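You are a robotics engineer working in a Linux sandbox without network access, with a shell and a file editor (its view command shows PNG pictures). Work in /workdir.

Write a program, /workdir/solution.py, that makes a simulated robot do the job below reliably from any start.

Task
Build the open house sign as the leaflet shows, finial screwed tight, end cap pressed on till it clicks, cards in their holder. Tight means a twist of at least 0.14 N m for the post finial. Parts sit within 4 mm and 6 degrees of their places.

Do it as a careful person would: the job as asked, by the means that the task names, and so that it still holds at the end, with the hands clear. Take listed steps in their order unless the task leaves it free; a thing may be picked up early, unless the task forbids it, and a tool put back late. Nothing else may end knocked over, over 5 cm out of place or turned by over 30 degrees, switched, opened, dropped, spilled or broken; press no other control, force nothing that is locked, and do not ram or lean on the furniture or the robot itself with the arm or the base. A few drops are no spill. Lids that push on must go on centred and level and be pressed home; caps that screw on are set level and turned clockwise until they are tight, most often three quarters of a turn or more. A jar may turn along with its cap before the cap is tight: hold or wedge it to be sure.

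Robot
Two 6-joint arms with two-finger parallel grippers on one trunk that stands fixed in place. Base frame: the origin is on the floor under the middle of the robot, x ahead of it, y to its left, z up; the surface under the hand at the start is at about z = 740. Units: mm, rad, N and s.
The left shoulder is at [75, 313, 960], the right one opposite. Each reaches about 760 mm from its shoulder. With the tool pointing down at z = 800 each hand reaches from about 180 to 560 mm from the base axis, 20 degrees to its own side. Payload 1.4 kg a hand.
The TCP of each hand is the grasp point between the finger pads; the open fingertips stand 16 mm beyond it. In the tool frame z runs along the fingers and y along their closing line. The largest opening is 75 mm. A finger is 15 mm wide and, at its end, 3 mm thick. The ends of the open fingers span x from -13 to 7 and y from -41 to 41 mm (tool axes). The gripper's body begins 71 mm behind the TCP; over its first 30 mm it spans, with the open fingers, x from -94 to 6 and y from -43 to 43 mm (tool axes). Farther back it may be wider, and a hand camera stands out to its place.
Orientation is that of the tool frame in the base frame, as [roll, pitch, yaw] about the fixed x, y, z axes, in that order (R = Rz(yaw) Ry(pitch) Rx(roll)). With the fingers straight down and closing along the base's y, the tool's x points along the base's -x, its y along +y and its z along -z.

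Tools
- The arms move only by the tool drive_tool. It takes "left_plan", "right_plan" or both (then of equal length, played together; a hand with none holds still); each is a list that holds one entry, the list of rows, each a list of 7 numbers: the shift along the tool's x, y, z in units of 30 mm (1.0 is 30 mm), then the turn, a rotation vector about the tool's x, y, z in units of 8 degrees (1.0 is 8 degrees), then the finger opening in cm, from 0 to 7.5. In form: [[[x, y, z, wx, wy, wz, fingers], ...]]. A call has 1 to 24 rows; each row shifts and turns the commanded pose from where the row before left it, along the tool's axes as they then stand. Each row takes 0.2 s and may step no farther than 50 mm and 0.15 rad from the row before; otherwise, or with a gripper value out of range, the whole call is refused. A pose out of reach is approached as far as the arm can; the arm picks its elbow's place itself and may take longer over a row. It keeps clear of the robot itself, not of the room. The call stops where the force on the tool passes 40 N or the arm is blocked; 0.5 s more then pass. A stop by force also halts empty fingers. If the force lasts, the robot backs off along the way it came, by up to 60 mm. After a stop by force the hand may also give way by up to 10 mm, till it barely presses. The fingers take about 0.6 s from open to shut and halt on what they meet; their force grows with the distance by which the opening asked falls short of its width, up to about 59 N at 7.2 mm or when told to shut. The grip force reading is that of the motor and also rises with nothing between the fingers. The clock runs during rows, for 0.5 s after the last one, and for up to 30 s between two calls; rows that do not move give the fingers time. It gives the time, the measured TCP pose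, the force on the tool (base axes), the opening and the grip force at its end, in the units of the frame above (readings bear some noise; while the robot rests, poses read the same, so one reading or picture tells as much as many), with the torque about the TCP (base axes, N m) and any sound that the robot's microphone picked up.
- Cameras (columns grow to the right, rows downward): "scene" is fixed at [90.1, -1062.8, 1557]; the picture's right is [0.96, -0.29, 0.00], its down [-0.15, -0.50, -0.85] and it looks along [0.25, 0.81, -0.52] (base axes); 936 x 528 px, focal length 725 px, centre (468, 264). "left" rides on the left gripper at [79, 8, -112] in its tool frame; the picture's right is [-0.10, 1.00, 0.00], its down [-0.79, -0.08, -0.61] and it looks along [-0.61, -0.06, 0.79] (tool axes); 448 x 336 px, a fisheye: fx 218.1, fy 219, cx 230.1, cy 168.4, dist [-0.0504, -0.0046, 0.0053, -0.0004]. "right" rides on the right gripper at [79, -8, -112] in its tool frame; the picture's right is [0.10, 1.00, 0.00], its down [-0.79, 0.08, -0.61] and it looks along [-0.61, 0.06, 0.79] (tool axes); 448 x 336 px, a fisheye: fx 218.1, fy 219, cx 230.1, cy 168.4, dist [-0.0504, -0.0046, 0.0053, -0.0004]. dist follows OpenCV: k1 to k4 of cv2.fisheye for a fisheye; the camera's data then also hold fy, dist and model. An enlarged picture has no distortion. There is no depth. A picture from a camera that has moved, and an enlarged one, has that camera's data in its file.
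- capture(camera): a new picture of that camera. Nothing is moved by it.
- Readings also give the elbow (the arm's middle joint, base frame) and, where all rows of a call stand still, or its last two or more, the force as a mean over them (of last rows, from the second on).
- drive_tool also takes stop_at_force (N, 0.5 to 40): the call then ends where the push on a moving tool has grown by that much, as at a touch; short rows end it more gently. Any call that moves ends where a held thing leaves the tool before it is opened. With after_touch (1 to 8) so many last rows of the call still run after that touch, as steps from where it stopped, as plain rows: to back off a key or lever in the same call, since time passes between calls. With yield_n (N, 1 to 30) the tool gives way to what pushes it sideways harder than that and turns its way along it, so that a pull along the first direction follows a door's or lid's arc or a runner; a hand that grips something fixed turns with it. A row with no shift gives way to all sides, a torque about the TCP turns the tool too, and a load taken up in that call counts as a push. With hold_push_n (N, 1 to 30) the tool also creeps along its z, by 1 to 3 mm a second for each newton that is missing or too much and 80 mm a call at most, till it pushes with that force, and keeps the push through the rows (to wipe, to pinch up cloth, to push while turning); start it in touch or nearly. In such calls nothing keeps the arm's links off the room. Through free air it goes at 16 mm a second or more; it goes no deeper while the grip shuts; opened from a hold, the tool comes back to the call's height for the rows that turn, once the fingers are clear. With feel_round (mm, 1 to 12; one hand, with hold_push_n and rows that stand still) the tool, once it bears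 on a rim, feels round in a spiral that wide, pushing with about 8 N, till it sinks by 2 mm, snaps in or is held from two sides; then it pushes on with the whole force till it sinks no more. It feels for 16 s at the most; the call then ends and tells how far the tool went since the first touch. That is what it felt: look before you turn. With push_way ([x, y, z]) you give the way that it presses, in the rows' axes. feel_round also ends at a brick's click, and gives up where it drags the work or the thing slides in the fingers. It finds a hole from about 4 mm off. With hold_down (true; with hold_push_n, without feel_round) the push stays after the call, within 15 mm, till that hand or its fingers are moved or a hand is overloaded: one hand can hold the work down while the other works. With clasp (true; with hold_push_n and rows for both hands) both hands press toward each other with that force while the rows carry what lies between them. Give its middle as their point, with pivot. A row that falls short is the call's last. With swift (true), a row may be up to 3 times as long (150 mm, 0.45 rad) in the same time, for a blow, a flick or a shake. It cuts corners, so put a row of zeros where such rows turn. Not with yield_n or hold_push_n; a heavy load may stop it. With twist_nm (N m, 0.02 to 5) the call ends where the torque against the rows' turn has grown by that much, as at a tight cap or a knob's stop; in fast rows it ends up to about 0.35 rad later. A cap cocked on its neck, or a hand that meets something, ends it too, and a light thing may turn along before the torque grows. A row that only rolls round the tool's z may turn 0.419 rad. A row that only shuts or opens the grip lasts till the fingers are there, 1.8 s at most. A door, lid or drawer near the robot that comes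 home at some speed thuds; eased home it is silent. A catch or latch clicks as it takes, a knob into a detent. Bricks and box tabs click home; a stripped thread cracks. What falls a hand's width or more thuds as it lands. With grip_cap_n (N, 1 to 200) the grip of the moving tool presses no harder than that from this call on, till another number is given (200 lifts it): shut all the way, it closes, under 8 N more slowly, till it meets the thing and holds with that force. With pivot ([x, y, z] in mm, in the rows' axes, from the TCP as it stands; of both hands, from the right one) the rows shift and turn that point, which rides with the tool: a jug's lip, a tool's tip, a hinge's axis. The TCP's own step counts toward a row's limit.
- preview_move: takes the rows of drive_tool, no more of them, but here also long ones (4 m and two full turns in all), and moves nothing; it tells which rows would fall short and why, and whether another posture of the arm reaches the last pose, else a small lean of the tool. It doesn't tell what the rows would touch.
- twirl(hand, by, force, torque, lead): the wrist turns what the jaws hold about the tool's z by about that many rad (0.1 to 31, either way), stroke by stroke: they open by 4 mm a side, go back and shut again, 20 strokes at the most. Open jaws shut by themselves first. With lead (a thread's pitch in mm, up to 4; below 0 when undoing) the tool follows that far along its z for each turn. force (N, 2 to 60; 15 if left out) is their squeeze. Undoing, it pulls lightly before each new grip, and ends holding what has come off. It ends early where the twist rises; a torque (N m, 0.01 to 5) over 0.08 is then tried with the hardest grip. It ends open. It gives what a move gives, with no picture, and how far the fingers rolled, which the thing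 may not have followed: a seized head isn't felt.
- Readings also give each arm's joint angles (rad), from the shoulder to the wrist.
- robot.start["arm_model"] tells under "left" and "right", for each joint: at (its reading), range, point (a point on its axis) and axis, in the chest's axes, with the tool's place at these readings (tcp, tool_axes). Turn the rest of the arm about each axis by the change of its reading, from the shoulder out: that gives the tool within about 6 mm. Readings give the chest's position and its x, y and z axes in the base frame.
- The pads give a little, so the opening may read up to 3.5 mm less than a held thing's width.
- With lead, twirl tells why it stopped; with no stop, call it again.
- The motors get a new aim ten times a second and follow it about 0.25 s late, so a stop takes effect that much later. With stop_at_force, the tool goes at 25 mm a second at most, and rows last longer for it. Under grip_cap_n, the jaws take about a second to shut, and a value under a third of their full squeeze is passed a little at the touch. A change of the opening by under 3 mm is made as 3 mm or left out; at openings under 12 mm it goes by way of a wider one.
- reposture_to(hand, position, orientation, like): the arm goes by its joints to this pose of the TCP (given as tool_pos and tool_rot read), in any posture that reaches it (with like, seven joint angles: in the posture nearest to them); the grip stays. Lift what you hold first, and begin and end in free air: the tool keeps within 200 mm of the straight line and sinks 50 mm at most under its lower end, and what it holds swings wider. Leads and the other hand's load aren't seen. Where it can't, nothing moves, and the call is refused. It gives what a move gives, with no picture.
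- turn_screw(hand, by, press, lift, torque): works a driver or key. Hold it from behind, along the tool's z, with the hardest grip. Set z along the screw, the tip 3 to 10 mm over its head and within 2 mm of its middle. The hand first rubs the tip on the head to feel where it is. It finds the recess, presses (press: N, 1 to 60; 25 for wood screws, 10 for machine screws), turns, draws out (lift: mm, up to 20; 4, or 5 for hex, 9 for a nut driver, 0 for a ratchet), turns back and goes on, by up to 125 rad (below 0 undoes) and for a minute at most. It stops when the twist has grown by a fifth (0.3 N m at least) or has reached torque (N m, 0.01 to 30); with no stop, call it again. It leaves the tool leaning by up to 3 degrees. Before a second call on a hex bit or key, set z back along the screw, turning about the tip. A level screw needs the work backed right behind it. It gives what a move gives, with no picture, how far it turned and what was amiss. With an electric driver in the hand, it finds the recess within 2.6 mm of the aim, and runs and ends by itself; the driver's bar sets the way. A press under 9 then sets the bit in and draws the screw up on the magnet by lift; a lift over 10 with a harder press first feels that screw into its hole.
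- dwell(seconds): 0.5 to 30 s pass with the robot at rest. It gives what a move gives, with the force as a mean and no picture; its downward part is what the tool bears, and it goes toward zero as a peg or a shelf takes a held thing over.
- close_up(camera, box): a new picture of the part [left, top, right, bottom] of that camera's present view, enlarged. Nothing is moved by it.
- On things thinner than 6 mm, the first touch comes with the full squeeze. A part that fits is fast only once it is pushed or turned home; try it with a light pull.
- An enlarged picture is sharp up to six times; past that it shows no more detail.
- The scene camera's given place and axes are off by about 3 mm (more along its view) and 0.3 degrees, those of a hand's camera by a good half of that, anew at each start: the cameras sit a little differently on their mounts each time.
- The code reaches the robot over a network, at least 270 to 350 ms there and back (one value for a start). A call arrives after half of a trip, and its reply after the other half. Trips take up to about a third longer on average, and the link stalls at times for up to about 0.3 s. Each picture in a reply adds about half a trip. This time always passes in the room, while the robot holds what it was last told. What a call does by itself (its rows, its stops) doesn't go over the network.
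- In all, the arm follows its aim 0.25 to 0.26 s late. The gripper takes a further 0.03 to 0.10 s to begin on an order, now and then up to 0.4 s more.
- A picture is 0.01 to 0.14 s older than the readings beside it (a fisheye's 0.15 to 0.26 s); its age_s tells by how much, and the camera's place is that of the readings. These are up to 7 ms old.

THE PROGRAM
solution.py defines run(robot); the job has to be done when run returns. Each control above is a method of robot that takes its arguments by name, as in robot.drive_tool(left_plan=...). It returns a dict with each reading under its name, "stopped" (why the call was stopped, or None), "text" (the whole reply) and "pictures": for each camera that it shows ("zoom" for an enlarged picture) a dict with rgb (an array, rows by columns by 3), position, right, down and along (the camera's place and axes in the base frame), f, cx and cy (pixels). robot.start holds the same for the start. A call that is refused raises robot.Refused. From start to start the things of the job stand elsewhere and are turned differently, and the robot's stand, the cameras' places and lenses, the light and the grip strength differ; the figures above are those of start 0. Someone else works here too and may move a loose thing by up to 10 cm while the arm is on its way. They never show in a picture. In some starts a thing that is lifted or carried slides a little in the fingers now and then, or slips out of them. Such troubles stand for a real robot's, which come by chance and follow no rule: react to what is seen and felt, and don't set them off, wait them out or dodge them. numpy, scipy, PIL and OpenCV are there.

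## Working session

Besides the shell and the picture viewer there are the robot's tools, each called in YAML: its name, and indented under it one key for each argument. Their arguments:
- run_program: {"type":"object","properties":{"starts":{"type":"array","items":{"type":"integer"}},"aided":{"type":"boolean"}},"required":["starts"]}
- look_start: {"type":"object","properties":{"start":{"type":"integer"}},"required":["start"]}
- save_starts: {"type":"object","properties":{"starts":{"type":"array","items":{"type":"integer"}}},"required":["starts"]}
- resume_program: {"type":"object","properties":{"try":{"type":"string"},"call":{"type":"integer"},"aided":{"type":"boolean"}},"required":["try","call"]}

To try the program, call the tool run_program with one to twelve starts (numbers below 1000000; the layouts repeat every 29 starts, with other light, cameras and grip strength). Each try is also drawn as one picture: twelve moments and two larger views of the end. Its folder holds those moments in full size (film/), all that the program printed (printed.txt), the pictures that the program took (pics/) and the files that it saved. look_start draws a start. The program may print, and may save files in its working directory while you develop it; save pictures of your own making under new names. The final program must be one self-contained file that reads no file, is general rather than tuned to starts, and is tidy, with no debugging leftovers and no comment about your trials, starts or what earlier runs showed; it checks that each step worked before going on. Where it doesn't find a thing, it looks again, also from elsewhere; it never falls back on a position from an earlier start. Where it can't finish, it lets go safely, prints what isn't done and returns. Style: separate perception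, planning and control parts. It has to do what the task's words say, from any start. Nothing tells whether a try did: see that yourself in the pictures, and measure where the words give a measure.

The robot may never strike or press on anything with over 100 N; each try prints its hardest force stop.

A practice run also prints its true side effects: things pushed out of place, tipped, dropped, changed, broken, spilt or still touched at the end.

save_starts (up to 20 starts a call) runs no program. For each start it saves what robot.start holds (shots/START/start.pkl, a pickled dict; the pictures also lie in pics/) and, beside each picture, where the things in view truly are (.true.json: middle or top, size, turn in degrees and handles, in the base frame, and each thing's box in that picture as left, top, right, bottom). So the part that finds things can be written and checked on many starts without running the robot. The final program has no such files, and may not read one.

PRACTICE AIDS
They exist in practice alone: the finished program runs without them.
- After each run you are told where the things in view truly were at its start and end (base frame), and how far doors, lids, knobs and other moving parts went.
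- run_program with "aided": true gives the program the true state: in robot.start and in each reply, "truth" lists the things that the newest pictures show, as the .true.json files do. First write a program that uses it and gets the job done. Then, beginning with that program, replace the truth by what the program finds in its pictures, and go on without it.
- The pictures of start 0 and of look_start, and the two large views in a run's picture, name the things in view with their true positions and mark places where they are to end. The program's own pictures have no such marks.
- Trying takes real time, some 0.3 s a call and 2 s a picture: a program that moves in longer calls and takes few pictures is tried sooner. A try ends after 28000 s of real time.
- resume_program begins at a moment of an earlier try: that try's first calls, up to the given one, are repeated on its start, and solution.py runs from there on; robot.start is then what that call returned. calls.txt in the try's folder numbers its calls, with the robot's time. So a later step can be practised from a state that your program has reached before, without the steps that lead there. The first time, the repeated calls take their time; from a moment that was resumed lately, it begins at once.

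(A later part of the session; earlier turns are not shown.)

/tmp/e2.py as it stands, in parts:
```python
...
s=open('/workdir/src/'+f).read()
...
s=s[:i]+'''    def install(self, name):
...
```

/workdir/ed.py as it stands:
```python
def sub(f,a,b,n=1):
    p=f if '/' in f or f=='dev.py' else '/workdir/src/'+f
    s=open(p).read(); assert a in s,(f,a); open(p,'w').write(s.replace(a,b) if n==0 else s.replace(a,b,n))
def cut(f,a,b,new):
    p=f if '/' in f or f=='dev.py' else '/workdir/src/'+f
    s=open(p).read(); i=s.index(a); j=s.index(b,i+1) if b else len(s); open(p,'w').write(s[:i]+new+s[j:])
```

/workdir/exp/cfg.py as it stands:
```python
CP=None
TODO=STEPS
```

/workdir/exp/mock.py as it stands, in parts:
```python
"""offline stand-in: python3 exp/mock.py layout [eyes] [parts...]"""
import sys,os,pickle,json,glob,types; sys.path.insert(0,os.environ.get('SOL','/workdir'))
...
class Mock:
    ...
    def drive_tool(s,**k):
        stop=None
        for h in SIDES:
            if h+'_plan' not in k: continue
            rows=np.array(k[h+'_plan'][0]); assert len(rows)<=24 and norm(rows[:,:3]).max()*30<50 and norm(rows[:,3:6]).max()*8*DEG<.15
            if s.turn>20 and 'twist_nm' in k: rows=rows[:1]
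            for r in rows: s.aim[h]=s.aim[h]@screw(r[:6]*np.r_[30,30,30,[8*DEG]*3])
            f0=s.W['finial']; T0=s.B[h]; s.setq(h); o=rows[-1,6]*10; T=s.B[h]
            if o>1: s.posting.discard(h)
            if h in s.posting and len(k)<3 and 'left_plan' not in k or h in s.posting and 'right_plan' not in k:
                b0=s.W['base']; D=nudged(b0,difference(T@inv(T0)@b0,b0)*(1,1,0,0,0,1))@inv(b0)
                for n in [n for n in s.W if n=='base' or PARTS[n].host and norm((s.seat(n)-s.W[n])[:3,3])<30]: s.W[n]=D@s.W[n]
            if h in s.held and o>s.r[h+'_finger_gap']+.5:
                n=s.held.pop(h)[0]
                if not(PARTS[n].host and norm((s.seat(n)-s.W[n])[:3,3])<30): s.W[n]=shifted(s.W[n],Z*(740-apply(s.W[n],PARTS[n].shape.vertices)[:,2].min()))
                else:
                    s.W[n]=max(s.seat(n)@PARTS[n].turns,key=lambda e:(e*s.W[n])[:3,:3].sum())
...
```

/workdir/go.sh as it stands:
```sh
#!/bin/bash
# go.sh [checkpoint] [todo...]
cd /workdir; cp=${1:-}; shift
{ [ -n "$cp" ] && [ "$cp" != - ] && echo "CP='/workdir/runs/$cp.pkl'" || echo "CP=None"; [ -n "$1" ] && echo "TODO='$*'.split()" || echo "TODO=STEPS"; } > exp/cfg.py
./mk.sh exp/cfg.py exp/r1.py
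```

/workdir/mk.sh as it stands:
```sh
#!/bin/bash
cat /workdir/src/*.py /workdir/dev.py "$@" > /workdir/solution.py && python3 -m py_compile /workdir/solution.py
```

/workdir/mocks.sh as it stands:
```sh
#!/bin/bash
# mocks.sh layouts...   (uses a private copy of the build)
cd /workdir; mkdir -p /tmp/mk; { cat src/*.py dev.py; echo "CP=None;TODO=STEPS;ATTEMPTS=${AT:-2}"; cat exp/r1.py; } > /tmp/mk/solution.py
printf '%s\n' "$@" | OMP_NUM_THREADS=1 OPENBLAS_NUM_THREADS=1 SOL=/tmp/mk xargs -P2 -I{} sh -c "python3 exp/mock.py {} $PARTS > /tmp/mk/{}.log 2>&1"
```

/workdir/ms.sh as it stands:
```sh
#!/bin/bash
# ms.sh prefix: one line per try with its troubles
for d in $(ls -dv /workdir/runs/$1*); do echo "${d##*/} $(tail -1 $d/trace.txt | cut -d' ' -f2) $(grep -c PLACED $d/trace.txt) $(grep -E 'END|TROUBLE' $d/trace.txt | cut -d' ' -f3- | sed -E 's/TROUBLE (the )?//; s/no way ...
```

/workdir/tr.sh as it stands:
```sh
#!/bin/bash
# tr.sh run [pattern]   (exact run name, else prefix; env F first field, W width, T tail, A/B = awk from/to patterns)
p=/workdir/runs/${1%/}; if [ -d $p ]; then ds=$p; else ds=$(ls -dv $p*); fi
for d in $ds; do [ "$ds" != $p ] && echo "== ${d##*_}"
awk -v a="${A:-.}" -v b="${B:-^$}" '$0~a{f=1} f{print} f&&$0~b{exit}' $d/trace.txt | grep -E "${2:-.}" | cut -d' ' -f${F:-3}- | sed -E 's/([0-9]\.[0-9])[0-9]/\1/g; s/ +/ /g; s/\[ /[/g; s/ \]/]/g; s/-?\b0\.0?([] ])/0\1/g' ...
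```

```bash
cd /workdir && T=22 ./tr.sh mock2 ; cat src/60_hands.py; grep -n "def plan_stroke" -A42 src/55_grasp.py
```

```text
checkpoint post installed
PLACED finial 4.3 0 0.0
stroke left 4.3 100.0 [-0.9 0 -0.1 9.]
height 4.3 ['-0.0', '-0.0', '0.0'] true 
steer -30.0 [0.6 -1.0 0.3] [-0.1 0 -0.2]
steer -16 [0.2 -0.3 0.1] [-0.1 0 -0.2]
steer -6 [0.1 -0.1 0.1] [-0.1 -0.1 -0.2]
height 4.3 ['-0.0', '-0.0', '0.0'] true 
steer 0 [0.1 0 0] [-0.1 -0.1 -0.2]
height 4.3 ['-0.0', '-0.0', '0.0'] true 
height 4.3 ['-0.0', '-0.0', '0.0'] true 
turn 1 100.0 0 
turn 2 100.0 0 
turn 3 100.0 0 
height 5.2 ['-0.0', '-0.0', '0.0'] true 
TROUBLE the left hand can't reach that far
SIGN {'arm': '-0.0/0.0', 'panel': '-0.0/0.0', 'rider': '0.0/0.0'} true 
UNSURE 0 []
PLACED post 0 0 0.0
SIGN {'arm': '-0.0/0.0', 'panel': '-0.0/0.0', 'rider': '0.0/0.0'} true 
checkpoint post installed
END undone ['finial', 'holder', 'cards'] true 
# ======================================================================================
# Control: moving the arms
# ======================================================================================

class Trouble(Exception):
    """A step did not go as it should; the text says how."""


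class Hands:
    """Drives the soft arms by joint angles, making up for their friction and droop from the readings."""

    FRICTION = np.array([0.8, 3.2, 1.5, 6.5, 6.5, 7.5]) / 1000  # how far each joint trails its aim

    def __init__(self, robot, belief):
        self.robot, self.belief, self.reply = robot, belief, robot.start
        self.drawn = {side: Kinematics(side, robot.start) for side in SIDES}
        self.aim, self.opening = dict(belief.q), dict.fromkeys(SIDES, WIDEST)
        self.droop = {side: np.zeros(6) for side in SIDES}
        self.clicked = False  # something has been heard to click home, and not to come off since

    def call(self, control, **arguments):
        try:
            self.reply = control(**arguments)
        except self.robot.Refused as refusal:
            raise Trouble(f"a move was refused: {refusal}") from None
        for sound in re.findall("click|snap|pop", " ".join(re.findall("heard: .*", self.reply["text"]))):
            self.clicked = sound != "pop"
        self.belief.read(self.reply)

    def renew_aim(self, side):
        """Commands the present pose outright, so that the aim from which rows count is known."""
        self.aim[side] = self.within_limits(side, self.belief.q[side] + self.droop[side])
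        tool = self.drawn[side].tool(self.aim[side])
        self.call(self.robot.reposture_to, hand=side, position=tool[:3, 3].tolist(),
                  orientation=Rotation.from_matrix(tool[:3, :3]).as_euler("xyz").tolist(),
                  like=list(map(float, self.reply[f"{side}_joint angles"])))

    def within_limits(self, side, q):
        return np.clip(q, self.drawn[side].low + (0.01, 0.01, -0.05, 0.01, 0.01, 0.01), self.drawn[side].high - 0.01)

    def drive(self, aims, pace=1.0, **options):
        """Leads each named hand through its joint aims, in rows of at most pace times the longest allowed.

        A move with a twist stop may end early; the reason is then given back.
        """
        tracks = {side: np.vstack([self.aim[side], self.within_limits(side, np.array(q))]) for side, q in aims.items()}
        knots = np.arange(len(next(iter(tracks.values()))), dtype=float)

        def rows_at(side, times):
            tools = self.drawn[side].tool(np.stack([np.interp(times, knots, q) for q in tracks[side].T], 1))
            steps = inv(tools[:-1]) @ tools[1:]
            return np.c_[steps[:, :3, 3] / 30, rotvec(steps[:, :3, :3]) / (8 * DEG),
                         np.full(len(steps), self.opening[side] / 10)]

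        fine = np.linspace(0, knots[-1], 8 * len(knots) - 7)
        sizes = np.max([np.maximum(norm(rows[:, :3]) / 1.45, norm(rows[:, 3:6]) / 0.95)
                        for rows in (rows_at(side, fine) for side in tracks)], 0)
        counts = np.maximum(np.ceil(8 * sizes.reshape(-1, 8).max(1) / pace), 1)
        times = np.concatenate([[0], *(k + np.arange(1, count + 1) / count for k, count in enumerate(counts))])
        for first in range(0, len(times) - 1, 24):
            plans = {f"{side}_plan": [rows_at(side, times[first:first + 25]).tolist()] for side in tracks}
            self.call(self.robot.drive_tool, **plans, **options)
            if why := self.reply["stopped"]:
                for side in tracks:
                    self.renew_aim(side)
                if "twist_nm" in options and "passed its limit" not in why:
                    return why
                raise Trouble(f"a move was stopped: {why}")
        self.aim.update({side: track[-1] for side, track in tracks.items()})
        return ""

    def joints_for(self, side, tools):
        q, room = self.belief.arms[side].solve(tools @ inv(self.belief.local[side]))
        if np.min(room) < -0.12:
            raise Trouble(f"the {side} hand can't reach that far")
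        return q

    def lead(self, side, step):
        """How far the aim must lie beyond the joints while they make a step."""
        return self.droop[side] + np.clip(step, -self.FRICTION, self.FRICTION)

    def go(self, side, waypoints, pace=1.0, learning=0.4):
        """Goes through joint waypoints in free air, and learns the droop from where it arrives."""
        aims = waypoints + self.lead(side, np.diff([self.belief.q[side], *waypoints], axis=0))
        self.drive({side: [*aims, aims[-1]]}, pace)
        if self.lags(side) and norm(self.reply[f"{side}_contact_force"]) < 12:
            self.renew_aim(side)
            self.drive({side: [aims[-1]] * 2}, 0.3)
        self.check_free(side)
        self.droop[side] = np.clip(self.droop[side] + learning * (waypoints[-1] - self.belief.q[side]), -0.03, 0.03)

    def lags(self, side):
        lag = difference(*self.drawn[side].tool([self.aim[side] - self.droop[side], self.belief.q[side]]))
        lag[2] -= np.clip(lag[2], 0, 6)  # an outstretched arm sags
        if norm(lag[:3]) > 7 or norm(lag[3:]) > 3 * DEG: trace("LAG", lag / (1, 1, 1, DEG, DEG, DEG), self.belief.q[side], self.reply[f"{side}_contact_force"])
        return norm(lag[:3]) > 11 or norm(lag[3:]) > 4 * DEG

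    def check_free(self, side):
        """Gives way at once if something has held the hand back."""
        if self.lags(side):
            self.relax(side)
            raise Trouble(f"the {side} hand met something")

    def relax(self, *sides):
        self.drive({side: np.linspace(self.aim[side], self.belief.q[side] + self.droop[side], 4)[1:] for side in sides})

    def reach(self, side, tool, step=12.0):
        """Goes straight to a true tool pose."""
        start = self.belief[side]
        count = int(norm(difference(tool, start) * (1, 1, 1, 150, 150, 150)) / step) + 1
        self.go(side, self.joints_for(side, np.array([between(start, tool, k / count) for k in range(1, count + 1)])))

    def bends(self, side, point):
        """How far the aims must lie beyond the joints for each newton (along x, y and z) pressed with at a point."""
        return (self.belief.arms[side].jacobian(self.belief.q[side], point)[:3] / Kinematics.STIFFNESS).T

    def grip(self, side, opening, force=200):
        self.opening[side] = float(np.clip(opening, 0, WIDEST))
        self.drive({side: [self.aim[side]] * 3}, grip_cap_n=force)
        return self.belief.gap[side]


class Glide:
    """Leads a hand, or the part in it, along a straight way, on which pose_at gives its pose for each depth.

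    While the joints keep turning the same way their lag stays the same, so that one of its points,
    the nose, can be steered finely by small shifts of the aim.
    """

    CATCH = 2.5  # a leading corner is set about this deep into the mouth

    def __init__(self, hands, side, name, pose_at, nose=(0, 0, 0)):
        self.hands, self.belief, self.side, self.name, self.pose_at = hands, hands.belief, side, name, pose_at
        self.nose, self.askew, self.bias, self.steps = np.array(nose, float), pose(), np.zeros(6), 0
        self.part, self.asked = PARTS.get(name), self.depth

    @property
    def way(self):
        return (self.pose_at(1) - self.pose_at(0))[:3, 3]

    @property
    def point(self):
        return apply(self.belief[self.name], self.nose)

    def miss(self, depth):
        return self.point - apply(self.pose_at(depth) @ self.askew, self.nose)

    @property
    def depth(self):
        return self.miss(0) @ self.way

    @property
    def aside(self):
        return norm(self.miss(self.depth))

    def joints(self, depth, askew):
        wanted = self.pose_at(depth) @ askew
        wanted = shifted(turned(wanted, self.bias[3:], apply(wanted, self.nose)), self.bias[:3])
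        return self.hands.joints_for(self.side, wanted @ self.belief.relative(self.side, self.name)[0])

    def aims(self, depths):
        ahead = np.where(np.diff([self.asked, *depths]) < 0, -10, 10)
        here, there = (np.array([self.joints(depth, self.askew) for depth in each]) for each in (depths, depths + ahead))
        self.asked = depths[-1]
        return here + self.hands.lead(self.side, there - here)

    def stations(self, depth, step):
        return np.linspace(self.asked, depth, int(abs(depth - self.asked) / step) + 3)[1:]

    def steer_to(self, depth):
        """Goes on through free air, and learns from where the nose arrives."""
        self.hands.drive({self.side: self.aims(self.stations(depth, 8))})
        self.hands.check_free(self.side)
        turn = difference(self.belief[self.name], self.pose_at(depth) @ self.askew)[3:]
        trace("steer", depth, self.miss(depth), turn / DEG)
        self.steps += 1
        self.bias -= max(0.7 - 0.1 * self.steps, 0.4) * np.r_[self.miss(depth), turn * (norm(turn) > 0.8 * DEG)]
        if norm(self.bias[:3]) > 14:
            self.relax()
            raise Trouble(f"something holds the {self.side} hand off its way")

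    def home_in(self, depth, within, tries=4):
        for _ in range(tries):
            self.steer_to(depth)
            if self.aside < within:
                break

    def sideways(self, out, mm, newtons, twist=0.0):
        """A change of the aims that makes a nose slide over a face, by a distance and against a drag, and turn on it."""
        jacobian = self.belief.arms[self.side].jacobian(self.belief.q[self.side], self.point)
        give, sink = self.compliance @ out, self.compliance @ self.way
        shift = mm * out + newtons * (give - sink * (give @ self.way) / (sink @ self.way))
        return np.linalg.solve(jacobian, np.r_[shift, twist * self.way])

    def push(self, newtons):
        return self.hands.bends(self.side, self.point) @ self.way * newtons

    @property
    def compliance(self):
        return self.belief.arms[self.side].compliance(self.belief.q[self.side], self.point)

    def press_to(self, depth, force=0.0, wiggle=0.0):
        """Goes on in touch and ends pushing with a force; a wiggle circles and twists about the way meanwhile."""
        aims = self.aims(np.r_[self.stations(depth, 3), [depth] * (12 if wiggle else 1)])
        count, out = len(aims), unit(np.cross(self.way, (1, 2, 3)))
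        aims += np.minimum(np.arange(1, count + 1) / 3, 1)[:, None] * self.push(force)
        twist = 0 if self.part is None or self.part.round else 0.5 / norm(self.part.corner)
        for k in range(1, count - 1) if wiggle else ():
            size = wiggle * min(k / (count - 6), 1)
            aims[k] += self.sideways(rot(self.way * k * 1.2) @ out, size, 0.3 * size, twist * np.sin(0.75 * (count - 1 - k)))
        self.hands.drive({self.side: aims})
        trace("press", depth, force, wiggle, "->", self.depth, self.miss(self.depth), difference(self.belief[self.name], self.pose_at(depth))[3:] / DEG, self.hands.reply[f"{self.side}_contact_force"])
        return self.depth

    def corners(self):
        """The corners of the nose, first those in which a shove also bears it down."""
        bearing, reach = np.linalg.solve(self.compliance, self.way) @ self.pose_at(0)[:3, :3], np.array(self.part.corner)
        return sorted(np.unique(corners(-reach, reach), axis=0), key=lambda corner: -self.inset(corner) @ bearing)

    def inset(self, corner):
        return np.sign(-corner if self.part.hollow else corner) * self.part.inset

    def leaning(self, corner):
        """The part's own motion by which a corner of its nose leads and points into the mouth."""
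        slopes = np.clip(self.CATCH / np.maximum(2 * np.abs(corner) - self.part.inset, 1), 3.5 * DEG, 14 * DEG)
        tilt = np.cross(np.sign(corner) * slopes, self.way @ self.pose_at(0)[:3, :3])
        return shifted(turned(pose(), tilt, self.nose + corner), -self.inset(corner))

    def line_up(self, depth, askew):
        self.asked, self.askew = depth, askew
        self.hands.go(self.side, [self.joints(depth, askew)], pace=0.3, learning=0)

    def edge_in(self, corner, depth):
        """Sets the leading corner in, slides it into the mouth's corner, rights the part there and goes on to a depth."""
        home, push = shifted(self.askew, self.inset(corner)), self.push(1)
        half = turned(pose(), rotvec(home[:3, :3]) / 2, self.nose + corner)
        shove = self.sideways(self.pose_at(0)[:3, :3] @ np.sign(self.inset(corner)), 2.3, 0.6)
        stages = ((1.5, self.askew, 0, 0, 3), (2.5, self.askew, 0, 0.7, 2), (2.5, home, 1, 0.9, 7), (5, half, 1, 1.5, 4),
                  (6, pose(), 0.5, 1.5, 4), (depth, pose(), 0, 2, 3))
        aims, last = [self.hands.aim[self.side]], self.joints(self.asked, self.askew)
        for self.asked, self.askew, aside, ahead, rows in stages:
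            q = self.joints(self.asked, self.askew) + aside * shove
            aims += list(np.linspace(aims[-1], q + self.hands.lead(self.side, 3 * (q - last)) + ahead * push, rows + 1)[1:])
            last = q
        self.hands.drive({self.side: aims[1:]})
        trace("edge", corner, "->", self.depth, self.miss(self.depth))

    def back_to(self, depth):
        self.relax()
        self.hands.drive({self.side: self.aims(self.stations(depth, 4))})

    def relax(self):
        self.asked = self.depth
        self.hands.relax(self.side)


142:def plan_stroke(name, arms, poses):
143-    """The grasp from which a hand can turn an upright round part farthest clockwise, and that angle."""
144-    grasps, step, best = grasps_of(name), 10 * DEG, (Move("take", np.inf), 0.0)
145-    grasps = grasps[grasps.costs < 1.5]
146-    parts = poses[name] @ pose(axes=axis_turns(2, -step * np.arange(36)))
147-    tools = parts[:, None] @ grasps.tools
148-    for side, arm in arms.items():
149-        stations = [(tools @ pose(-back * Z), OPEN_TO_TAKE) for back in (0, APPROACH)]
150-        costs, q = sweep_costs(arm, Space(surroundings(poses, name)), grasps.widths, stations), arm.solve(tools)[0]
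151-        costs[np.abs(q - np.roll(q, 1, 0)).max(-1) > 0.4] = np.inf
152-        for count in range(1, 16):
153-            costs = np.maximum(costs, np.roll(costs, -1, 0))
154-            total = costs + 2 * grasps.costs + 40 / count
155-            at, k = np.unravel_index(total.argmin(), total.shape)
156-            if total[at, k] < best[0].cost:
157-                best = Move("take", total[at, k], parts[at], side, grasps[k], grasps.widths[k] + OPEN_TO_TAKE), count * step
158-    return best
159-
160-
161-class Routes:
162-    """The ways by which the hands can bring one part to its seat, among things at given poses."""
163-
164-    CHANGE_COST = 6.0
165-    TRIED = 40
166-
167-    def __init__(self, name, arms, poses, crowd=(), slack=0.0):
168-        """The part is not set down among the crowd; slack is taken off the usual margins."""
169-        self.name, self.part, self.arms, self.poses, self.slack = name, PARTS[name], arms, poses, slack
170-        self.space = Space(surroundings(poses, name))
171-        self.neighbours = Space([thing for thing in (*surroundings(poses, name), *crowd) if thing is not TABLE])
172-        self.onward = functools.cache(self.onward)
173-        self.depots = functools.cache(self.depots)
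174-
175-    def taking(self, side, grasps, parts, slack=0.0):
176-        """The costs (poses by grasps) of taking the part from, or setting it down at, given poses."""
177-        tools = parts[..., None, :, :] @ grasps.tools
178-        stations = [(tools, OPEN_TO_TAKE), (tools @ pose(-APPROACH * Z), OPEN_TO_TAKE), (shifted(tools, LIFT * Z), 0)]
179-        return sweep_costs(self.arms[side], self.space, grasps.widths, stations, self.slack + slack)
180-
181-    def takes(self, side, skewed):
182-        """For each grasp, the best move that takes the part from where it is.
183-
184-        In a skewed grasp the fingers come askew, and the part turns into line as they shut. Only at a
```

```bash
cd /workdir && python3 - <<'EOF'
from ed import *
sub('exp/mock.py',"if o>1: s.posting.discard(h)","if o>1 or h in s.held: s.posting.discard(h)")
EOF
time ./mocks.sh 9 13 5 2 0 1 3 4; ./ms.sh mock
```

```text
mock0 53s 9 END undone [] true |
mock1 54s 9 END undone [] true |
mock2 58s 9 END undone [] true |
mock3 46s 9 END undone [] true |
mock4 48s 9 END undone [] true |
mock5 77s 9 END undone [] true |
mock9 115s 9 END undone [] true |
mock13 119s 9 END undone [] true |
real	4m56.763s
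user	9m9.668s
sys	0m13.466s
```

```bash
cd /workdir && (PARTS="eyes post arm" ./mocks.sh 8 &  ./mocks.sh 6 ; ./mocks.sh 7; ./mocks.sh 10; ./mocks.sh 11; ./mocks.sh 12;  ./mocks.sh 14; wait); ./ms.sh mock; ./tr.sh mock8 'twins|RECAL|SURVEYED|SIGN|FIND'
```

```text
mock0 53s 9 END undone [] true |
mock1 54s 9 END undone [] true |
mock2 58s 9 END undone [] true |
mock3 46s 9 END undone [] true |
mock4 48s 9 END undone [] true |
mock5 77s 9 END undone [] true |
mock6 89s 9 END undone [] true |
mock7 71s 9 END undone [] true |
mock8 73s 2 END undone [] true |
mock9 115s 9 END undone [] true |
mock10 44s 9 END undone [] true |
mock11 70s 9 END undone [] true |
mock12 42s 9 END undone [] true |
mock13 119s 9 END undone [] true |
mock14 63s 9 END undone [] true |
FIND base 0 0.6 off 5mm 0deg
FIND rack 0 0.5 off 3mm 0deg
FIND leaflet 0 0.8 
FIND panel 0 0.5 off 5mm 0deg
twins holder ['48-15', '48-11']
FIND holder 0 0.4 off 1mm 0deg
twins arm ['47-15', '58-9']
FIND arm 0 0.5 off 2mm 0deg
twins post ['57-15', '68-11']
FIND post 0 0.6 off 2mm 0deg
twins cards ['70-15', '71-11']
FIND cards 0 0.6 off 3mm 0deg
FIND finial 0 0.6 off 1mm 1deg
twins cap ['65+4']
FIND cap 0 0.6 off 1mm 2deg
FIND peg 0 0.5 off 2mm 4deg
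twins holder ['48-15', '48-11']
FIND holder 0 0.4 off 0mm 0deg
SURVEYED ['base 2mm 0deg', 'rack 3mm 0deg', 'panel 3mm 0deg', 'rider 3mm 1deg', 'leaflet', 'arm 2mm 0deg', 'post 2mm 0deg', 'cards 3mm 0deg', 'finial 
SIGN {'post': '-2.2/0.4'} true 
SIGN {'arm': '0.2/0.4'} true 
```

```bash
cd /workdir && cp -r src old/src_040 && ./go.sh - 4: drop post arm cards finial / 8: drop rider cap holder peg panel && cat exp/cfg.py && python3 -c "import solution"
```

```text
CP=None
TODO='4: drop post arm cards finial / 8: drop rider cap holder peg panel'.split()
```

run_program:
  starts: [9,0,1,2,3,5,7,11,13,14,4,8]
  aided: true

```text
start 9: the program ran to its end; ended at 851 s after 636 calls; force stops 0; side effects: none; picture: runs/040_start9/film.png
truly, at the start (base frame, mm): sign post middle [387.0, 138.0, 754.0], turned -96.0 degrees; sign arm middle [393.0, -191.0, 754.0], turned -81.0 degrees; brass locking peg middle [451.0, -114.0, 760.0], turned -161.0 degrees; hanging sign panel middle [616.0, 225.0, 806.0], turned -89.0 degrees; rider strip middle [573.0, 250.0, 764.0], turned -89.0 degrees; card holder middle [697.0, 48.0, 754.0], turned -122.0 degrees; sales card pack middle [468.0, 87.0, 765.0], turned 73.0 degrees; arm end cap middle [680.0, -139.0, 749.0], turned 170.0 degrees; post finial middle [476.0, -239.0, 755.0], turned -162.0 degrees; sign base middle [570.0, -25.0, 768.0], turned -90.0 degrees; sign parts rack middle [574.0, 224.0, 749.0], turned -89.0 degrees
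truly, at the end (base frame, mm): sign post middle [552.0, -109.0, 867.0], turned 98.0 degrees; sign arm middle [393.0, -191.0, 754.0], turned -81.0 degrees; brass locking peg middle [451.0, -114.0, 760.0], turned -161.0 degrees; hanging sign panel middle [616.0, 225.0, 806.0], turned -89.0 degrees; rider strip middle [573.0, 250.0, 764.0], turned -89.0 degrees; card holder middle [698.0, 47.0, 754.0], turned -124.0 degrees; sales card pack middle [536.0, -296.0, 765.0], turned 60.0 degrees; arm end cap middle [680.0, -139.0, 749.0], turned 170.0 degrees; post finial middle [476.0, -239.0, 755.0], turned -162.0 degrees
At the holder: the left hand met something.
At the holder: the left hand met something.
At the post: the post doesn't go home.
At the post: the post doesn't go home.
At the post: the post doesn't go home.
At the post: the post doesn't go home.
At the post: the post doesn't go home.
At the post: the post doesn't go home.
At the post: the post doesn't go home.

start 0: the program ran to its end; ended at 1620 s after 1028 calls; force stops 0; side effects: none; picture: runs/040_start0/film.png
truly, at the start (base frame, mm): sign post middle [294.0, 145.0, 754.0], turned -76.0 degrees; sign arm middle [341.0, -114.0, 754.0], turned -79.0 degrees; brass locking peg middle [603.0, -143.0, 760.0], turned 43.0 degrees; hanging sign panel middle [500.0, 253.0, 806.0], turned -104.0 degrees; rider strip middle [466.0, 288.0, 764.0], turned -104.0 degrees; card holder middle [449.0, -250.0, 754.0], turned 50.0 degrees; sales card pack middle [659.0, 284.0, 765.0], turned 125.0 degrees; arm end cap middle [270.0, -227.0, 749.0], turned -50.0 degrees; post finial middle [242.0, -68.0, 755.0], turned -176.0 degrees; sign base middle [470.0, -25.0, 768.0],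 turned -90.0 degrees; sign parts rack middle [460.0, 263.0, 749.0], turned -104.0 degrees
truly, at the end (base frame, mm): sign post middle [495.0, 59.0, 858.0], turned 90.0 degrees; sign arm middle [493.0, -27.0, 908.0], turned 90.0 degrees; brass locking peg middle [495.0, 82.0, 919.0], turned 100.0 degrees; hanging sign panel middle [493.0, -41.0, 863.0], turned -92.0 degrees; rider strip middle [493.0, -45.0, 929.0], turned -91.0 degrees; card holder middle [430.0, 34.0, 771.0], turned 90.0 degrees; sales card pack middle [430.0, 34.0, 786.0], turned 90.0 degrees; arm end cap middle [491.0, -152.0, 904.0], turned -180.0 degrees; post finial middle [495.0, 58.0, 973.0], turned -171.0 degrees
At the peg: a move was stopped: stopped in row 6 (left hand): the held thing left the tool; the commanded pose is now the measured one.

start 1: the program ran to its end; ended at 1672 s after 1090 calls; force stops 0; side effects: none; picture: runs/040_start1/film.png
truly, at the start (base frame, mm): sign post middle [395.0, 77.0, 754.0], turned -85.0 degrees; sign arm middle [326.0, -295.0, 754.0], turned -92.0 degrees; brass locking peg middle [332.0, -122.0, 760.0], turned 149.0 degrees; hanging sign panel middle [607.0, 99.0, 806.0], turned -83.0 degrees; rider strip middle [562.0, 120.0, 764.0], turned -83.0 degrees; card holder middle [390.0, -526.0, 754.0], turned 82.0 degrees; sales card pack middle [607.0, -115.0, 765.0], turned 46.0 degrees; arm end cap middle [449.0, -359.0, 749.0], turned 95.0 degrees; post finial middle [558.0, -358.0, 755.0], turned 155.0 degrees; sign base middle [470.0, -175.0, 768.0], turned -90.0 degrees; sign parts rack middle [565.0, 94.0, 749.0], turned -83.0 degrees
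truly, at the end (base frame, mm): sign post middle [497.0, -67.0, 858.0], turned 97.0 degrees; sign arm middle [509.0, -151.0, 908.0], turned 100.0 degrees; brass locking peg middle [494.0, -43.0, 919.0], turned 154.0 degrees; hanging sign panel middle [511.0, -169.0, 863.0], turned -82.0 degrees; rider strip middle [511.0, -167.0, 929.0], turned -82.0 degrees; card holder middle [316.0, -98.0, 754.0], turned 120.0 degrees; sales card pack middle [607.0, -115.0, 765.0], turned 46.0 degrees; arm end cap middle [527.0, -275.0, 903.0], turned 9.0 degrees; post finial middle [497.0, -68.0, 974.0], turned 158.0 degrees
truly, parts that move: back door lever turns from 0 (shut) to 40 (open) degrees: -0 at the start, -0 to -0 on the way, -0 at the end
At the holder: the right hand met something.
At the holder: the right hand met something.
At the holder: the right hand met something.
At the holder: the right hand met something.
At the holder: the right hand met something.
At the holder: the right hand met something.
At the holder: the right hand met something.

start 2: the program ran to its end; ended at 2302 s after 1571 calls; force stops 0; side effects: none; picture: runs/040_start2/film.png
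truly, at the start (base frame, mm): sign post middle [326.0, 30.0, 754.0], turned -89.0 degrees; sign arm middle [377.0, -297.0, 754.0], turned -92.0 degrees; brass locking peg middle [591.0, -171.0, 760.0], turned -18.0 degrees; hanging sign panel middle [498.0, 202.0, 806.0], turned -58.0 degrees; rider strip middle [448.0, 202.0, 764.0], turned -58.0 degrees; card holder middle [530.0, -337.0, 754.0], turned 94.0 degrees; sales card pack middle [286.0, -137.0, 765.0], turned -83.0 degrees; arm end cap middle [442.0, -439.0, 749.0], turned 175.0 degrees; post finial middle [295.0, -342.0, 755.0], turned -139.0 degrees; sign base middle [470.0, -125.0, 768.0], turned -90.0 degrees; sign parts rack middle [462.0, 180.0, 749.0], turned -58.0 degrees
truly, at the end (base frame, mm): sign post middle [501.0, -9.0, 858.0], turned -88.0 degrees; sign arm middle [504.0, -95.0, 908.0], turned 92.0 degrees; brass locking peg middle [500.0, 14.0, 919.0], turned -125.0 degrees; hanging sign panel middle [504.0, -109.0, 863.0], turned -89.0 degrees; rider strip middle [504.0, -113.0, 929.0], turned -88.0 degrees; card holder middle [437.0, -35.0, 771.0], turned 91.0 degrees; sales card pack middle [438.0, -35.0, 786.0], turned -89.0 degrees; arm end cap middle [508.0, -220.0, 904.0], turned -180.0 degrees; post finial middle [501.0, -10.0, 974.0], turned 153.0 degrees
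truly, parts that move: back door lever turns from 0 (shut) to 40 (open) degrees: -0 at the start, -0 to -0 on the way, -0 at the end
At the arm: the right hand can't reach that far.
At the peg: the peg isn't seen on the sign.
At the peg: the peg isn't seen on the sign.
At the rider: the left hand can't reach that far.
At the rider: the left hand can't reach that far.
At the holder: the right hand met something.

start 3: the program ran to its end; ended at 1708 s after 1086 calls; force stops 0; side effects: none; picture: runs/040_start3/film.png
truly, at the start (base frame, mm): sign post middle [308.0, 115.0, 754.0], turned -76.0 degrees; sign arm middle [335.0, -188.0, 754.0], turned -94.0 degrees; brass locking peg middle [498.0, 385.0, 760.0], turned 124.0 degrees; hanging sign panel middle [496.0, 221.0, 806.0], turned -78.0 degrees; rider strip middle [450.0, 238.0, 764.0], turned -78.0 degrees; card holder middle [267.0, -99.0, 754.0], turned -95.0 degrees; sales card pack middle [651.0, 265.0, 765.0], turned 27.0 degrees; arm end cap middle [572.0, -108.0, 749.0], turned -145.0 degrees; post finial middle [535.0, -233.0, 755.0], turned -61.0 degrees; sign base middle [470.0, -25.0, 768.0], turned -90.0 degrees; sign parts rack middle [455.0, 212.0, 749.0], turned -78.0 degrees; sign leaflet middle [724.0, -252.0, 873.0], turned -86.0 degrees
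truly, at the end (base frame, mm): sign post middle [495.0, 59.0, 858.0], turned 90.0 degrees; sign arm middle [496.0, -26.0, 908.0], turned 90.0 degrees; brass locking peg middle [494.0, 83.0, 919.0], turned 57.0 degrees; hanging sign panel middle [496.0, -42.0, 863.0], turned -89.0 degrees; rider strip middle [496.0, -41.0, 929.0], turned -89.0 degrees; card holder middle [430.0, 35.0, 771.0], turned -91.0 degrees; sales card pack middle [431.0, 35.0, 786.0], turned -91.0 degrees; arm end cap middle [498.0, -151.0, 903.0], turned -2.0 degrees; post finial middle [495.0, 58.0, 973.0], turned 162.0 degrees

start 5: the program ran to its end; ended at 875 s after 552 calls; force stops 0; side effects: none; picture: runs/040_start5/film.png
truly, at the start (base frame, mm): sign post middle [327.0, 95.0, 754.0], turned -82.0 degrees; sign arm middle [386.0, -201.0, 754.0], turned -93.0 degrees; brass locking peg middle [321.0, 241.0, 760.0], turned -56.0 degrees; hanging sign panel middle [547.0, 242.0, 806.0], turned -87.0 degrees; rider strip middle [503.0, 265.0, 764.0], turned -87.0 degrees; card holder middle [567.0, -302.0, 754.0], turned 23.0 degrees; sales card pack middle [661.0, 243.0, 765.0], turned 174.0 degrees; arm end cap middle [450.0, -274.0, 749.0], turned -93.0 degrees; post finial middle [301.0, -283.0, 755.0], turned -136.0 degrees; sign parts rack middle [505.0, 239.0, 749.0], turned -87.0 degrees; sign base middle [520.0, -75.0, 768.0], turned -90.0 degrees
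truly, at the end (base frame, mm): sign post middle [514.0, 16.0, 858.0], turned 88.0 degrees; sign arm middle [513.0, -69.0, 908.0], turned 83.0 degrees; brass locking peg middle [599.0, 110.0, 747.0], turned 122.0 degrees; hanging sign panel middle [547.0, 242.0, 806.0], turned -87.0 degrees; rider strip middle [503.0, 265.0, 764.0], turned -87.0 degrees; card holder middle [567.0, -302.0, 754.0], turned 23.0 degrees; sales card pack middle [661.0, 243.0, 765.0], turned 174.0 degrees; arm end cap middle [450.0, -274.0, 749.0], turned -93.0 degrees; post finial middle [301.0, -283.0, 755.0], turned -136.0 degrees
At the arm: a move was stopped: stopped in row 2 (right hand): the held thing left the tool; the commanded pose is now the measured one.
At the peg: the peg isn't seen on the sign.
At the peg: the left arm finds no free way.
At the peg: the left arm finds no free way.
At the peg: the left arm finds no free way.
At the peg: the left arm finds no free way.
At the peg: the left arm finds no free way.
At the peg: the left arm finds no free way.

start 7: the program ran to its end; ended at 1369 s after 945 calls; force stops 0; side effects: none; picture: runs/040_start7/film.png
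truly, at the start (base frame, mm): sign post middle [290.0, 144.0, 754.0], turned -91.0 degrees; sign arm middle [358.0, -130.0, 754.0], turned -82.0 degrees; brass locking peg middle [296.0, 321.0, 760.0], turned 55.0 degrees; hanging sign panel middle [468.0, 267.0, 806.0], turned -97.0 degrees; rider strip middle [429.0, 298.0, 764.0], turned -97.0 degrees; card holder middle [496.0, -323.0, 754.0], turned 78.0 degrees; sales card pack middle [658.0, 108.0, 765.0], turned 18.0 degrees; arm end cap middle [596.0, -40.0, 749.0], turned 20.0 degrees; post finial middle [609.0, -171.0, 755.0], turned 164.0 degrees; sign parts rack middle [426.0, 272.0, 749.0], turned -97.0 degrees; sign base middle [470.0, 25.0, 768.0], turned -90.0 degrees
truly, at the end (base frame, mm): sign post middle [495.0, 109.0, 858.0], turned 90.0 degrees; sign arm middle [494.0, 24.0, 908.0], turned 89.0 degrees; brass locking peg middle [496.0, 133.0, 919.0], turned 34.0 degrees; hanging sign panel middle [493.0, 9.0, 863.0], turned -90.0 degrees; rider strip middle [494.0, 8.0, 929.0], turned -91.0 degrees; card holder middle [496.0, -323.0, 754.0], turned 78.0 degrees; sales card pack middle [283.0, -149.0, 765.0], turned -119.0 degrees; arm end cap middle [492.0, -101.0, 904.0], turned 178.0 degrees; post finial middle [280.0, 127.0, 755.0], turned 120.0 degrees
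At the post: a move was stopped: stopped in row 8 (left hand): the held thing left the tool; the commanded pose is now the measured one.
At the finial: the finial has turned too far in the hand.
At the finial: the left hand met something.
At the finial: the left hand met something.
At the finial: the left hand met something.
At the finial: the left hand met something.
At the finial: the left hand met something.
At the finial: the left hand met something.

start 11: the program ran to its end; ended at 1967 s after 1255 calls; force stops 0; side effects: none; picture: runs/040_start11/film.png
truly, at the start (base frame, mm): sign post middle [315.0, 91.0, 754.0], turned -82.0 degrees; sign arm middle [407.0, -109.0, 754.0], turned -99.0 degrees; brass locking peg middle [617.0, 272.0, 760.0], turned 75.0 degrees; hanging sign panel middle [550.0, 301.0, 806.0], turned -83.0 degrees; rider strip middle [506.0, 322.0, 764.0], turned -83.0 degrees; card holder middle [617.0, -326.0, 754.0], turned 92.0 degrees; sales card pack middle [542.0, 207.0, 765.0], turned -178.0 degrees; arm end cap middle [537.0, -415.0, 749.0], turned 96.0 degrees; post finial middle [619.0, -187.0, 755.0], turned -1.0 degrees; sign parts rack middle [509.0, 297.0, 749.0], turned -83.0 degrees; sign base middle [520.0, 25.0, 768.0], turned -90.0 degrees
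truly, at the end (base frame, mm): sign post middle [544.0, 110.0, 858.0], turned 89.0 degrees; sign arm middle [543.0, 24.0, 908.0], turned 92.0 degrees; brass locking peg middle [545.0, 133.0, 919.0], turned -148.0 degrees; hanging sign panel middle [542.0, 11.0, 863.0], turned -91.0 degrees; rider strip middle [543.0, 7.0, 929.0], turned -91.0 degrees; card holder middle [481.0, 86.0, 771.0], turned 89.0 degrees; sales card pack middle [482.0, 87.0, 786.0], turned 89.0 degrees; arm end cap middle [541.0, -101.0, 904.0], turned -2.0 degrees; post finial middle [544.0, 108.0, 974.0], turned 107.0 degrees
At the arm: the right hand can't reach that far.
At the arm: the arm doesn't go home.
At the rider: the left hand can't reach that far.
At the holder: a move was stopped: stopped in row 8 (left hand): the held thing left the tool; the commanded pose is now the measured one.

start 13: the program ran to its end; ended at 1038 s after 636 calls; force stops 0; side effects: none; picture: runs/040_start13/film.png
truly, at the start (base frame, mm): sign post middle [325.0, -69.0, 754.0], turned -100.0 degrees; sign arm middle [390.0, -427.0, 754.0], turned -89.0 degrees; brass locking peg middle [386.0, -174.0, 760.0], turned 23.0 degrees; hanging sign panel middle [544.0, 104.0, 806.0], turned -73.0 degrees; rider strip middle [496.0, 116.0, 764.0], turned -73.0 degrees; card holder middle [661.0, -282.0, 754.0], turned 116.0 degrees; sales card pack middle [696.0, 20.0, 765.0], turned 43.0 degrees; arm end cap middle [525.0, -394.0, 749.0], turned -81.0 degrees; post finial middle [286.0, -324.0, 755.0], turned -150.0 degrees; sign base middle [520.0, -225.0, 768.0], turned -90.0 degrees; sign parts rack middle [504.0, 91.0, 749.0], turned -73.0 degrees
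truly, at the end (base frame, mm): sign post middle [519.0, -131.0, 858.0], turned -91.0 degrees; sign arm middle [518.0, -217.0, 908.0], turned 89.0 degrees; brass locking peg middle [519.0, -107.0, 919.0], turned 8.0 degrees; hanging sign panel middle [327.0, -224.0, 749.0], turned -31.0 degrees; rider strip middle [496.0, 116.0, 764.0], turned -73.0 degrees; card holder middle [661.0, -282.0, 754.0], turned 116.0 degrees; sales card pack middle [696.0, 20.0, 765.0], turned 43.0 degrees; arm end cap middle [525.0, -394.0, 749.0], turned -81.0 degrees; post finial middle [286.0, -324.0, 755.0], turned -150.0 degrees
truly, parts that move: back door lever turns from 0 (shut) to 40 (open) degrees: -0 at the start, -0 to -0 on the way, -0 at the end
At the panel: something holds the left hand off its way.
At the panel: something holds the left hand off its way.
At the panel: something holds the left hand off its way.
At the panel: something holds the left hand off its way.
At the panel: something holds the left hand off its way.
At the panel: something holds the left hand off its way.
At the panel: something holds the left hand off its way.

start 14: the program ran to its end; ended at 541 s after 371 calls; force stops 0; side effects: none; picture: runs/040_start14/film.png
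truly, at the start (base frame, mm): sign post middle [363.0, 108.0, 754.0], turned -108.0 degrees; sign arm middle [423.0, -159.0, 754.0], turned -87.0 degrees; brass locking peg middle [636.0, 213.0, 760.0], turned -9.0 degrees; hanging sign panel middle [579.0, 222.0, 806.0], turned -90.0 degrees; rider strip middle [537.0, 248.0, 764.0], turned -90.0 degrees; card holder middle [629.0, -275.0, 754.0], turned -147.0 degrees; sales card pack middle [333.0, 292.0, 765.0], turned -150.0 degrees; arm end cap middle [353.0, -264.0, 749.0], turned -63.0 degrees; post finial middle [507.0, -349.0, 755.0], turned -86.0 degrees; sign parts rack middle [537.0, 222.0, 749.0], turned -90.0 degrees; sign base middle [520.0, -25.0, 768.0], turned -90.0 degrees
truly, at the end (base frame, mm): sign post middle [545.0, 59.0, 858.0], turned 90.0 degrees; sign arm middle [545.0, -25.0, 908.0], turned 90.0 degrees; brass locking peg middle [636.0, 213.0, 760.0], turned -9.0 degrees; hanging sign panel middle [572.0, 222.0, 806.0], turned -90.0 degrees; rider strip middle [537.0, 248.0, 764.0], turned -90.0 degrees; card holder middle [629.0, -275.0, 754.0], turned -147.0 degrees; sales card pack middle [333.0, 292.0, 765.0], turned -150.0 degrees; arm end cap middle [353.0, -264.0, 749.0], turned -63.0 degrees; post finial middle [507.0, -349.0, 755.0], turned -86.0 degrees
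At the arm: the right hand can't reach that far.
At the peg: the peg isn't where it was.
At the peg: the peg isn't where it was.
At the peg: the peg isn't where it was.
At the peg: the peg isn't where it was.
At the peg: the peg isn't where it was.
At the peg: the peg isn't where it was.
At the peg: the peg isn't where it was.

start 4: the program ran to its end; ended at 698 s after 483 calls; force stops 0; side effects: none; picture: runs/040_start4/film.png
truly, at the start (base frame, mm): sign post middle [293.0, 71.0, 754.0], turned -59.0 degrees; sign arm middle [339.0, -243.0, 754.0], turned -96.0 degrees; brass locking peg middle [634.0, -91.0, 760.0], turned -130.0 degrees; hanging sign panel middle [542.0, 219.0, 806.0], turned -82.0 degrees; rider strip middle [497.0, 238.0, 764.0], turned -82.0 degrees; card holder middle [269.0, -182.0, 754.0], turned -110.0 degrees; sales card pack middle [640.0, 17.0, 765.0], turned 137.0 degrees; arm end cap middle [401.0, -251.0, 749.0], turned 6.0 degrees; post finial middle [248.0, -82.0, 755.0], turned 154.0 degrees; sign base middle [470.0, -75.0, 768.0], turned -90.0 degrees; sign parts rack middle [501.0, 213.0, 749.0], turned -82.0 degrees
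truly, at the end (base frame, mm): sign post middle [281.0, 24.0, 754.0], turned -136.0 degrees; sign arm middle [334.0, 148.0, 748.0], turned -171.0 degrees; brass locking peg middle [634.0, -91.0, 760.0], turned -130.0 degrees; hanging sign panel middle [542.0, 219.0, 806.0], turned -82.0 degrees; rider strip middle [497.0, 238.0, 764.0], turned -82.0 degrees; card holder middle [269.0, -182.0, 754.0], turned -110.0 degrees; sales card pack middle [380.0, -160.0, 757.0], turned 90.0 degrees; arm end cap middle [401.0, -251.0, 749.0], turned 6.0 degrees; post finial middle [456.0, -300.0, 755.0], turned -100.0 degrees; sign base middle [470.0, -75.0, 768.0], turned -90.0 degrees; sign leaflet middle [722.0, -349.0, 873.0], turned -96.0 degrees; sign parts rack middle [501.0, 213.0, 749.0], turned -82.0 degrees
At the post: a move was stopped: stopped in row 5 (right hand): the held thing left the tool; the commanded pose is now the measured one.
At the arm: the arm didn't stay where it was set down.
At the cards: no way is found to bring the cards to its place.
At the cards: no way is found to bring the cards to its place.

start 8: the program ran to its end; ended at 3635 s after 2175 calls; force stops 0; side effects: none; picture: runs/040_start8/film.png
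truly, at the start (base frame, mm): sign post middle [328.0, 100.0, 754.0], turned -72.0 degrees; sign arm middle [349.0, -169.0, 754.0], turned -84.0 degrees; brass locking peg middle [583.0, 28.0, 760.0], turned -94.0 degrees; hanging sign panel middle [548.0, 203.0, 806.0], turned -119.0 degrees; rider strip middle [524.0, 246.0, 764.0], turned -119.0 degrees; card holder middle [362.0, -406.0, 754.0], turned -134.0 degrees; sales card pack middle [346.0, 304.0, 765.0], turned 57.0 degrees; arm end cap middle [243.0, -260.0, 749.0], turned 163.0 degrees; post finial middle [407.0, -328.0, 755.0], turned -83.0 degrees; sign base middle [470.0, -75.0, 768.0], turned -90.0 degrees; sign parts rack middle [512.0, 223.0, 749.0], turned -119.0 degrees
truly, at the end (base frame, mm): sign post middle [328.0, 100.0, 754.0], turned -72.0 degrees; sign arm middle [348.0, -169.0, 754.0], turned -84.0 degrees; brass locking peg middle [583.0, 28.0, 760.0], turned -94.0 degrees; hanging sign panel middle [545.0, 207.0, 806.0], turned -119.0 degrees; rider strip middle [369.0, -116.0, 742.0], turned -84.0 degrees; card holder middle [362.0, -406.0, 754.0], turned -134.0 degrees; sales card pack middle [346.0, 304.0, 765.0], turned 57.0 degrees; arm end cap middle [301.0, -262.0, 749.0], turned -14.0 degrees; post finial middle [407.0, -328.0, 755.0], turned -83.0 degrees; sign parts rack middle [513.0, 223.0, 749.0], turned -119.0 degrees; sign base middle [470.0, -75.0, 768.0], turned -90.0 degrees
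At the rider: no way is found to bring the rider to its place.
At the rider: no way is found to bring the rider to its place.
SystemExit('time limit')
```

```bash
cd /workdir; ./ms.sh 040 | cut -c1-60; ./tr.sh 040_start9 'SURVEYED|BASE|MOVE|TROUBLE|LAG|RECAL|ENTERED|TEXT|gap' | head -50
```

```text
040_start0 2110s 10 DROP|END undone [] true po+1.0 ar+2.0 pa
040_start1 2173s 9 7 right hand met something|END undone ['p
040_start2 2968s 11 right hand can't reach that far|2 peg is
040_start3 2293s 12 END undone [] true po+1.0 ar+1.0 pa-0.5 
040_start4 930s 0 DROP|arm didn't stay where it was set down
040_start5 1191s 2 DROP|peg isn't seen on the sign|6 left ar
040_start7 1750s 7 DROP|finial has turned too far in the han
040_start8 4200s 0 2 NOWAY rider|END SystemExit('time limit'
040_start9 1235s 0 2 left hand met something|7 post doesn't 
040_start11 2618s 10 right hand can't reach that far|arm doe
040_start13 1537s 3 7 something holds the left hand off its 
040_start14 849s 1 right hand can't reach that far|7 peg isn
SURVEYED ['base 4mm 180deg', 'rack 4mm 0deg', 'panel 4mm 0deg', 'rider 4mm 0deg', 'leaflet 2mm 0deg', 'holder 4mm 0deg', 'arm 4mm 0deg', 'post 5mm 0de
BASE [-21. 0 -3.]
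MOVE holder take left 33.7 staging
LAG [-5.9 0 -11.6 0.5 1.7 0.1] [-0.3 1.1 -0.5 0.2 -0.1 1.7] [-5.7, 2.9, 7.0]
TROUBLE the left hand met something
MOVE holder take left 33.7 staging
LAG [-4.9 0.4 -9.4 0.4 1.5 0] [-0.3 1.1 -0.6 0.2 -0.2 1.8] [-6.5, 3.3, 5.0]
LAG [-10.4 1.0 -17.5 1.3 2.8 0] [-0.3 1.2 -0.6 0.2 -0.2 1.7] [-6.7, 3.1, 10.7]
TROUBLE the left hand met something
MOVE cards take right 10.9 staging
gap 12.5 13
MOVE cards set down right 10.9 staging
MOVE post take left 2.1 
gap 27.4 28
MOVE post place left 0 
ENTERED post 0
TROUBLE the post doesn't go home
MOVE post reseat right 0.5 9.7 4.6 4.0
gap 27.4 28
TROUBLE the post doesn't go home
MOVE post reseat right 0.5 9.5 5.8 4.0
gap 27.4 28
TROUBLE the post doesn't go home
MOVE post reseat right 0.5 9.6 5.5 4.2
gap 27.4 28
TROUBLE the post doesn't go home
MOVE post reseat right 0.5 9.5 5.8 3.9
gap 27.4 28
TROUBLE the post doesn't go home
MOVE post reseat right 0.5 9.6 5.4 3.3
gap 27.4 28
TROUBLE the post doesn't go home
MOVE post reseat right 0.5 9.6 3.8 4.1
gap 27.4 28
TROUBLE the post doesn't go home
```

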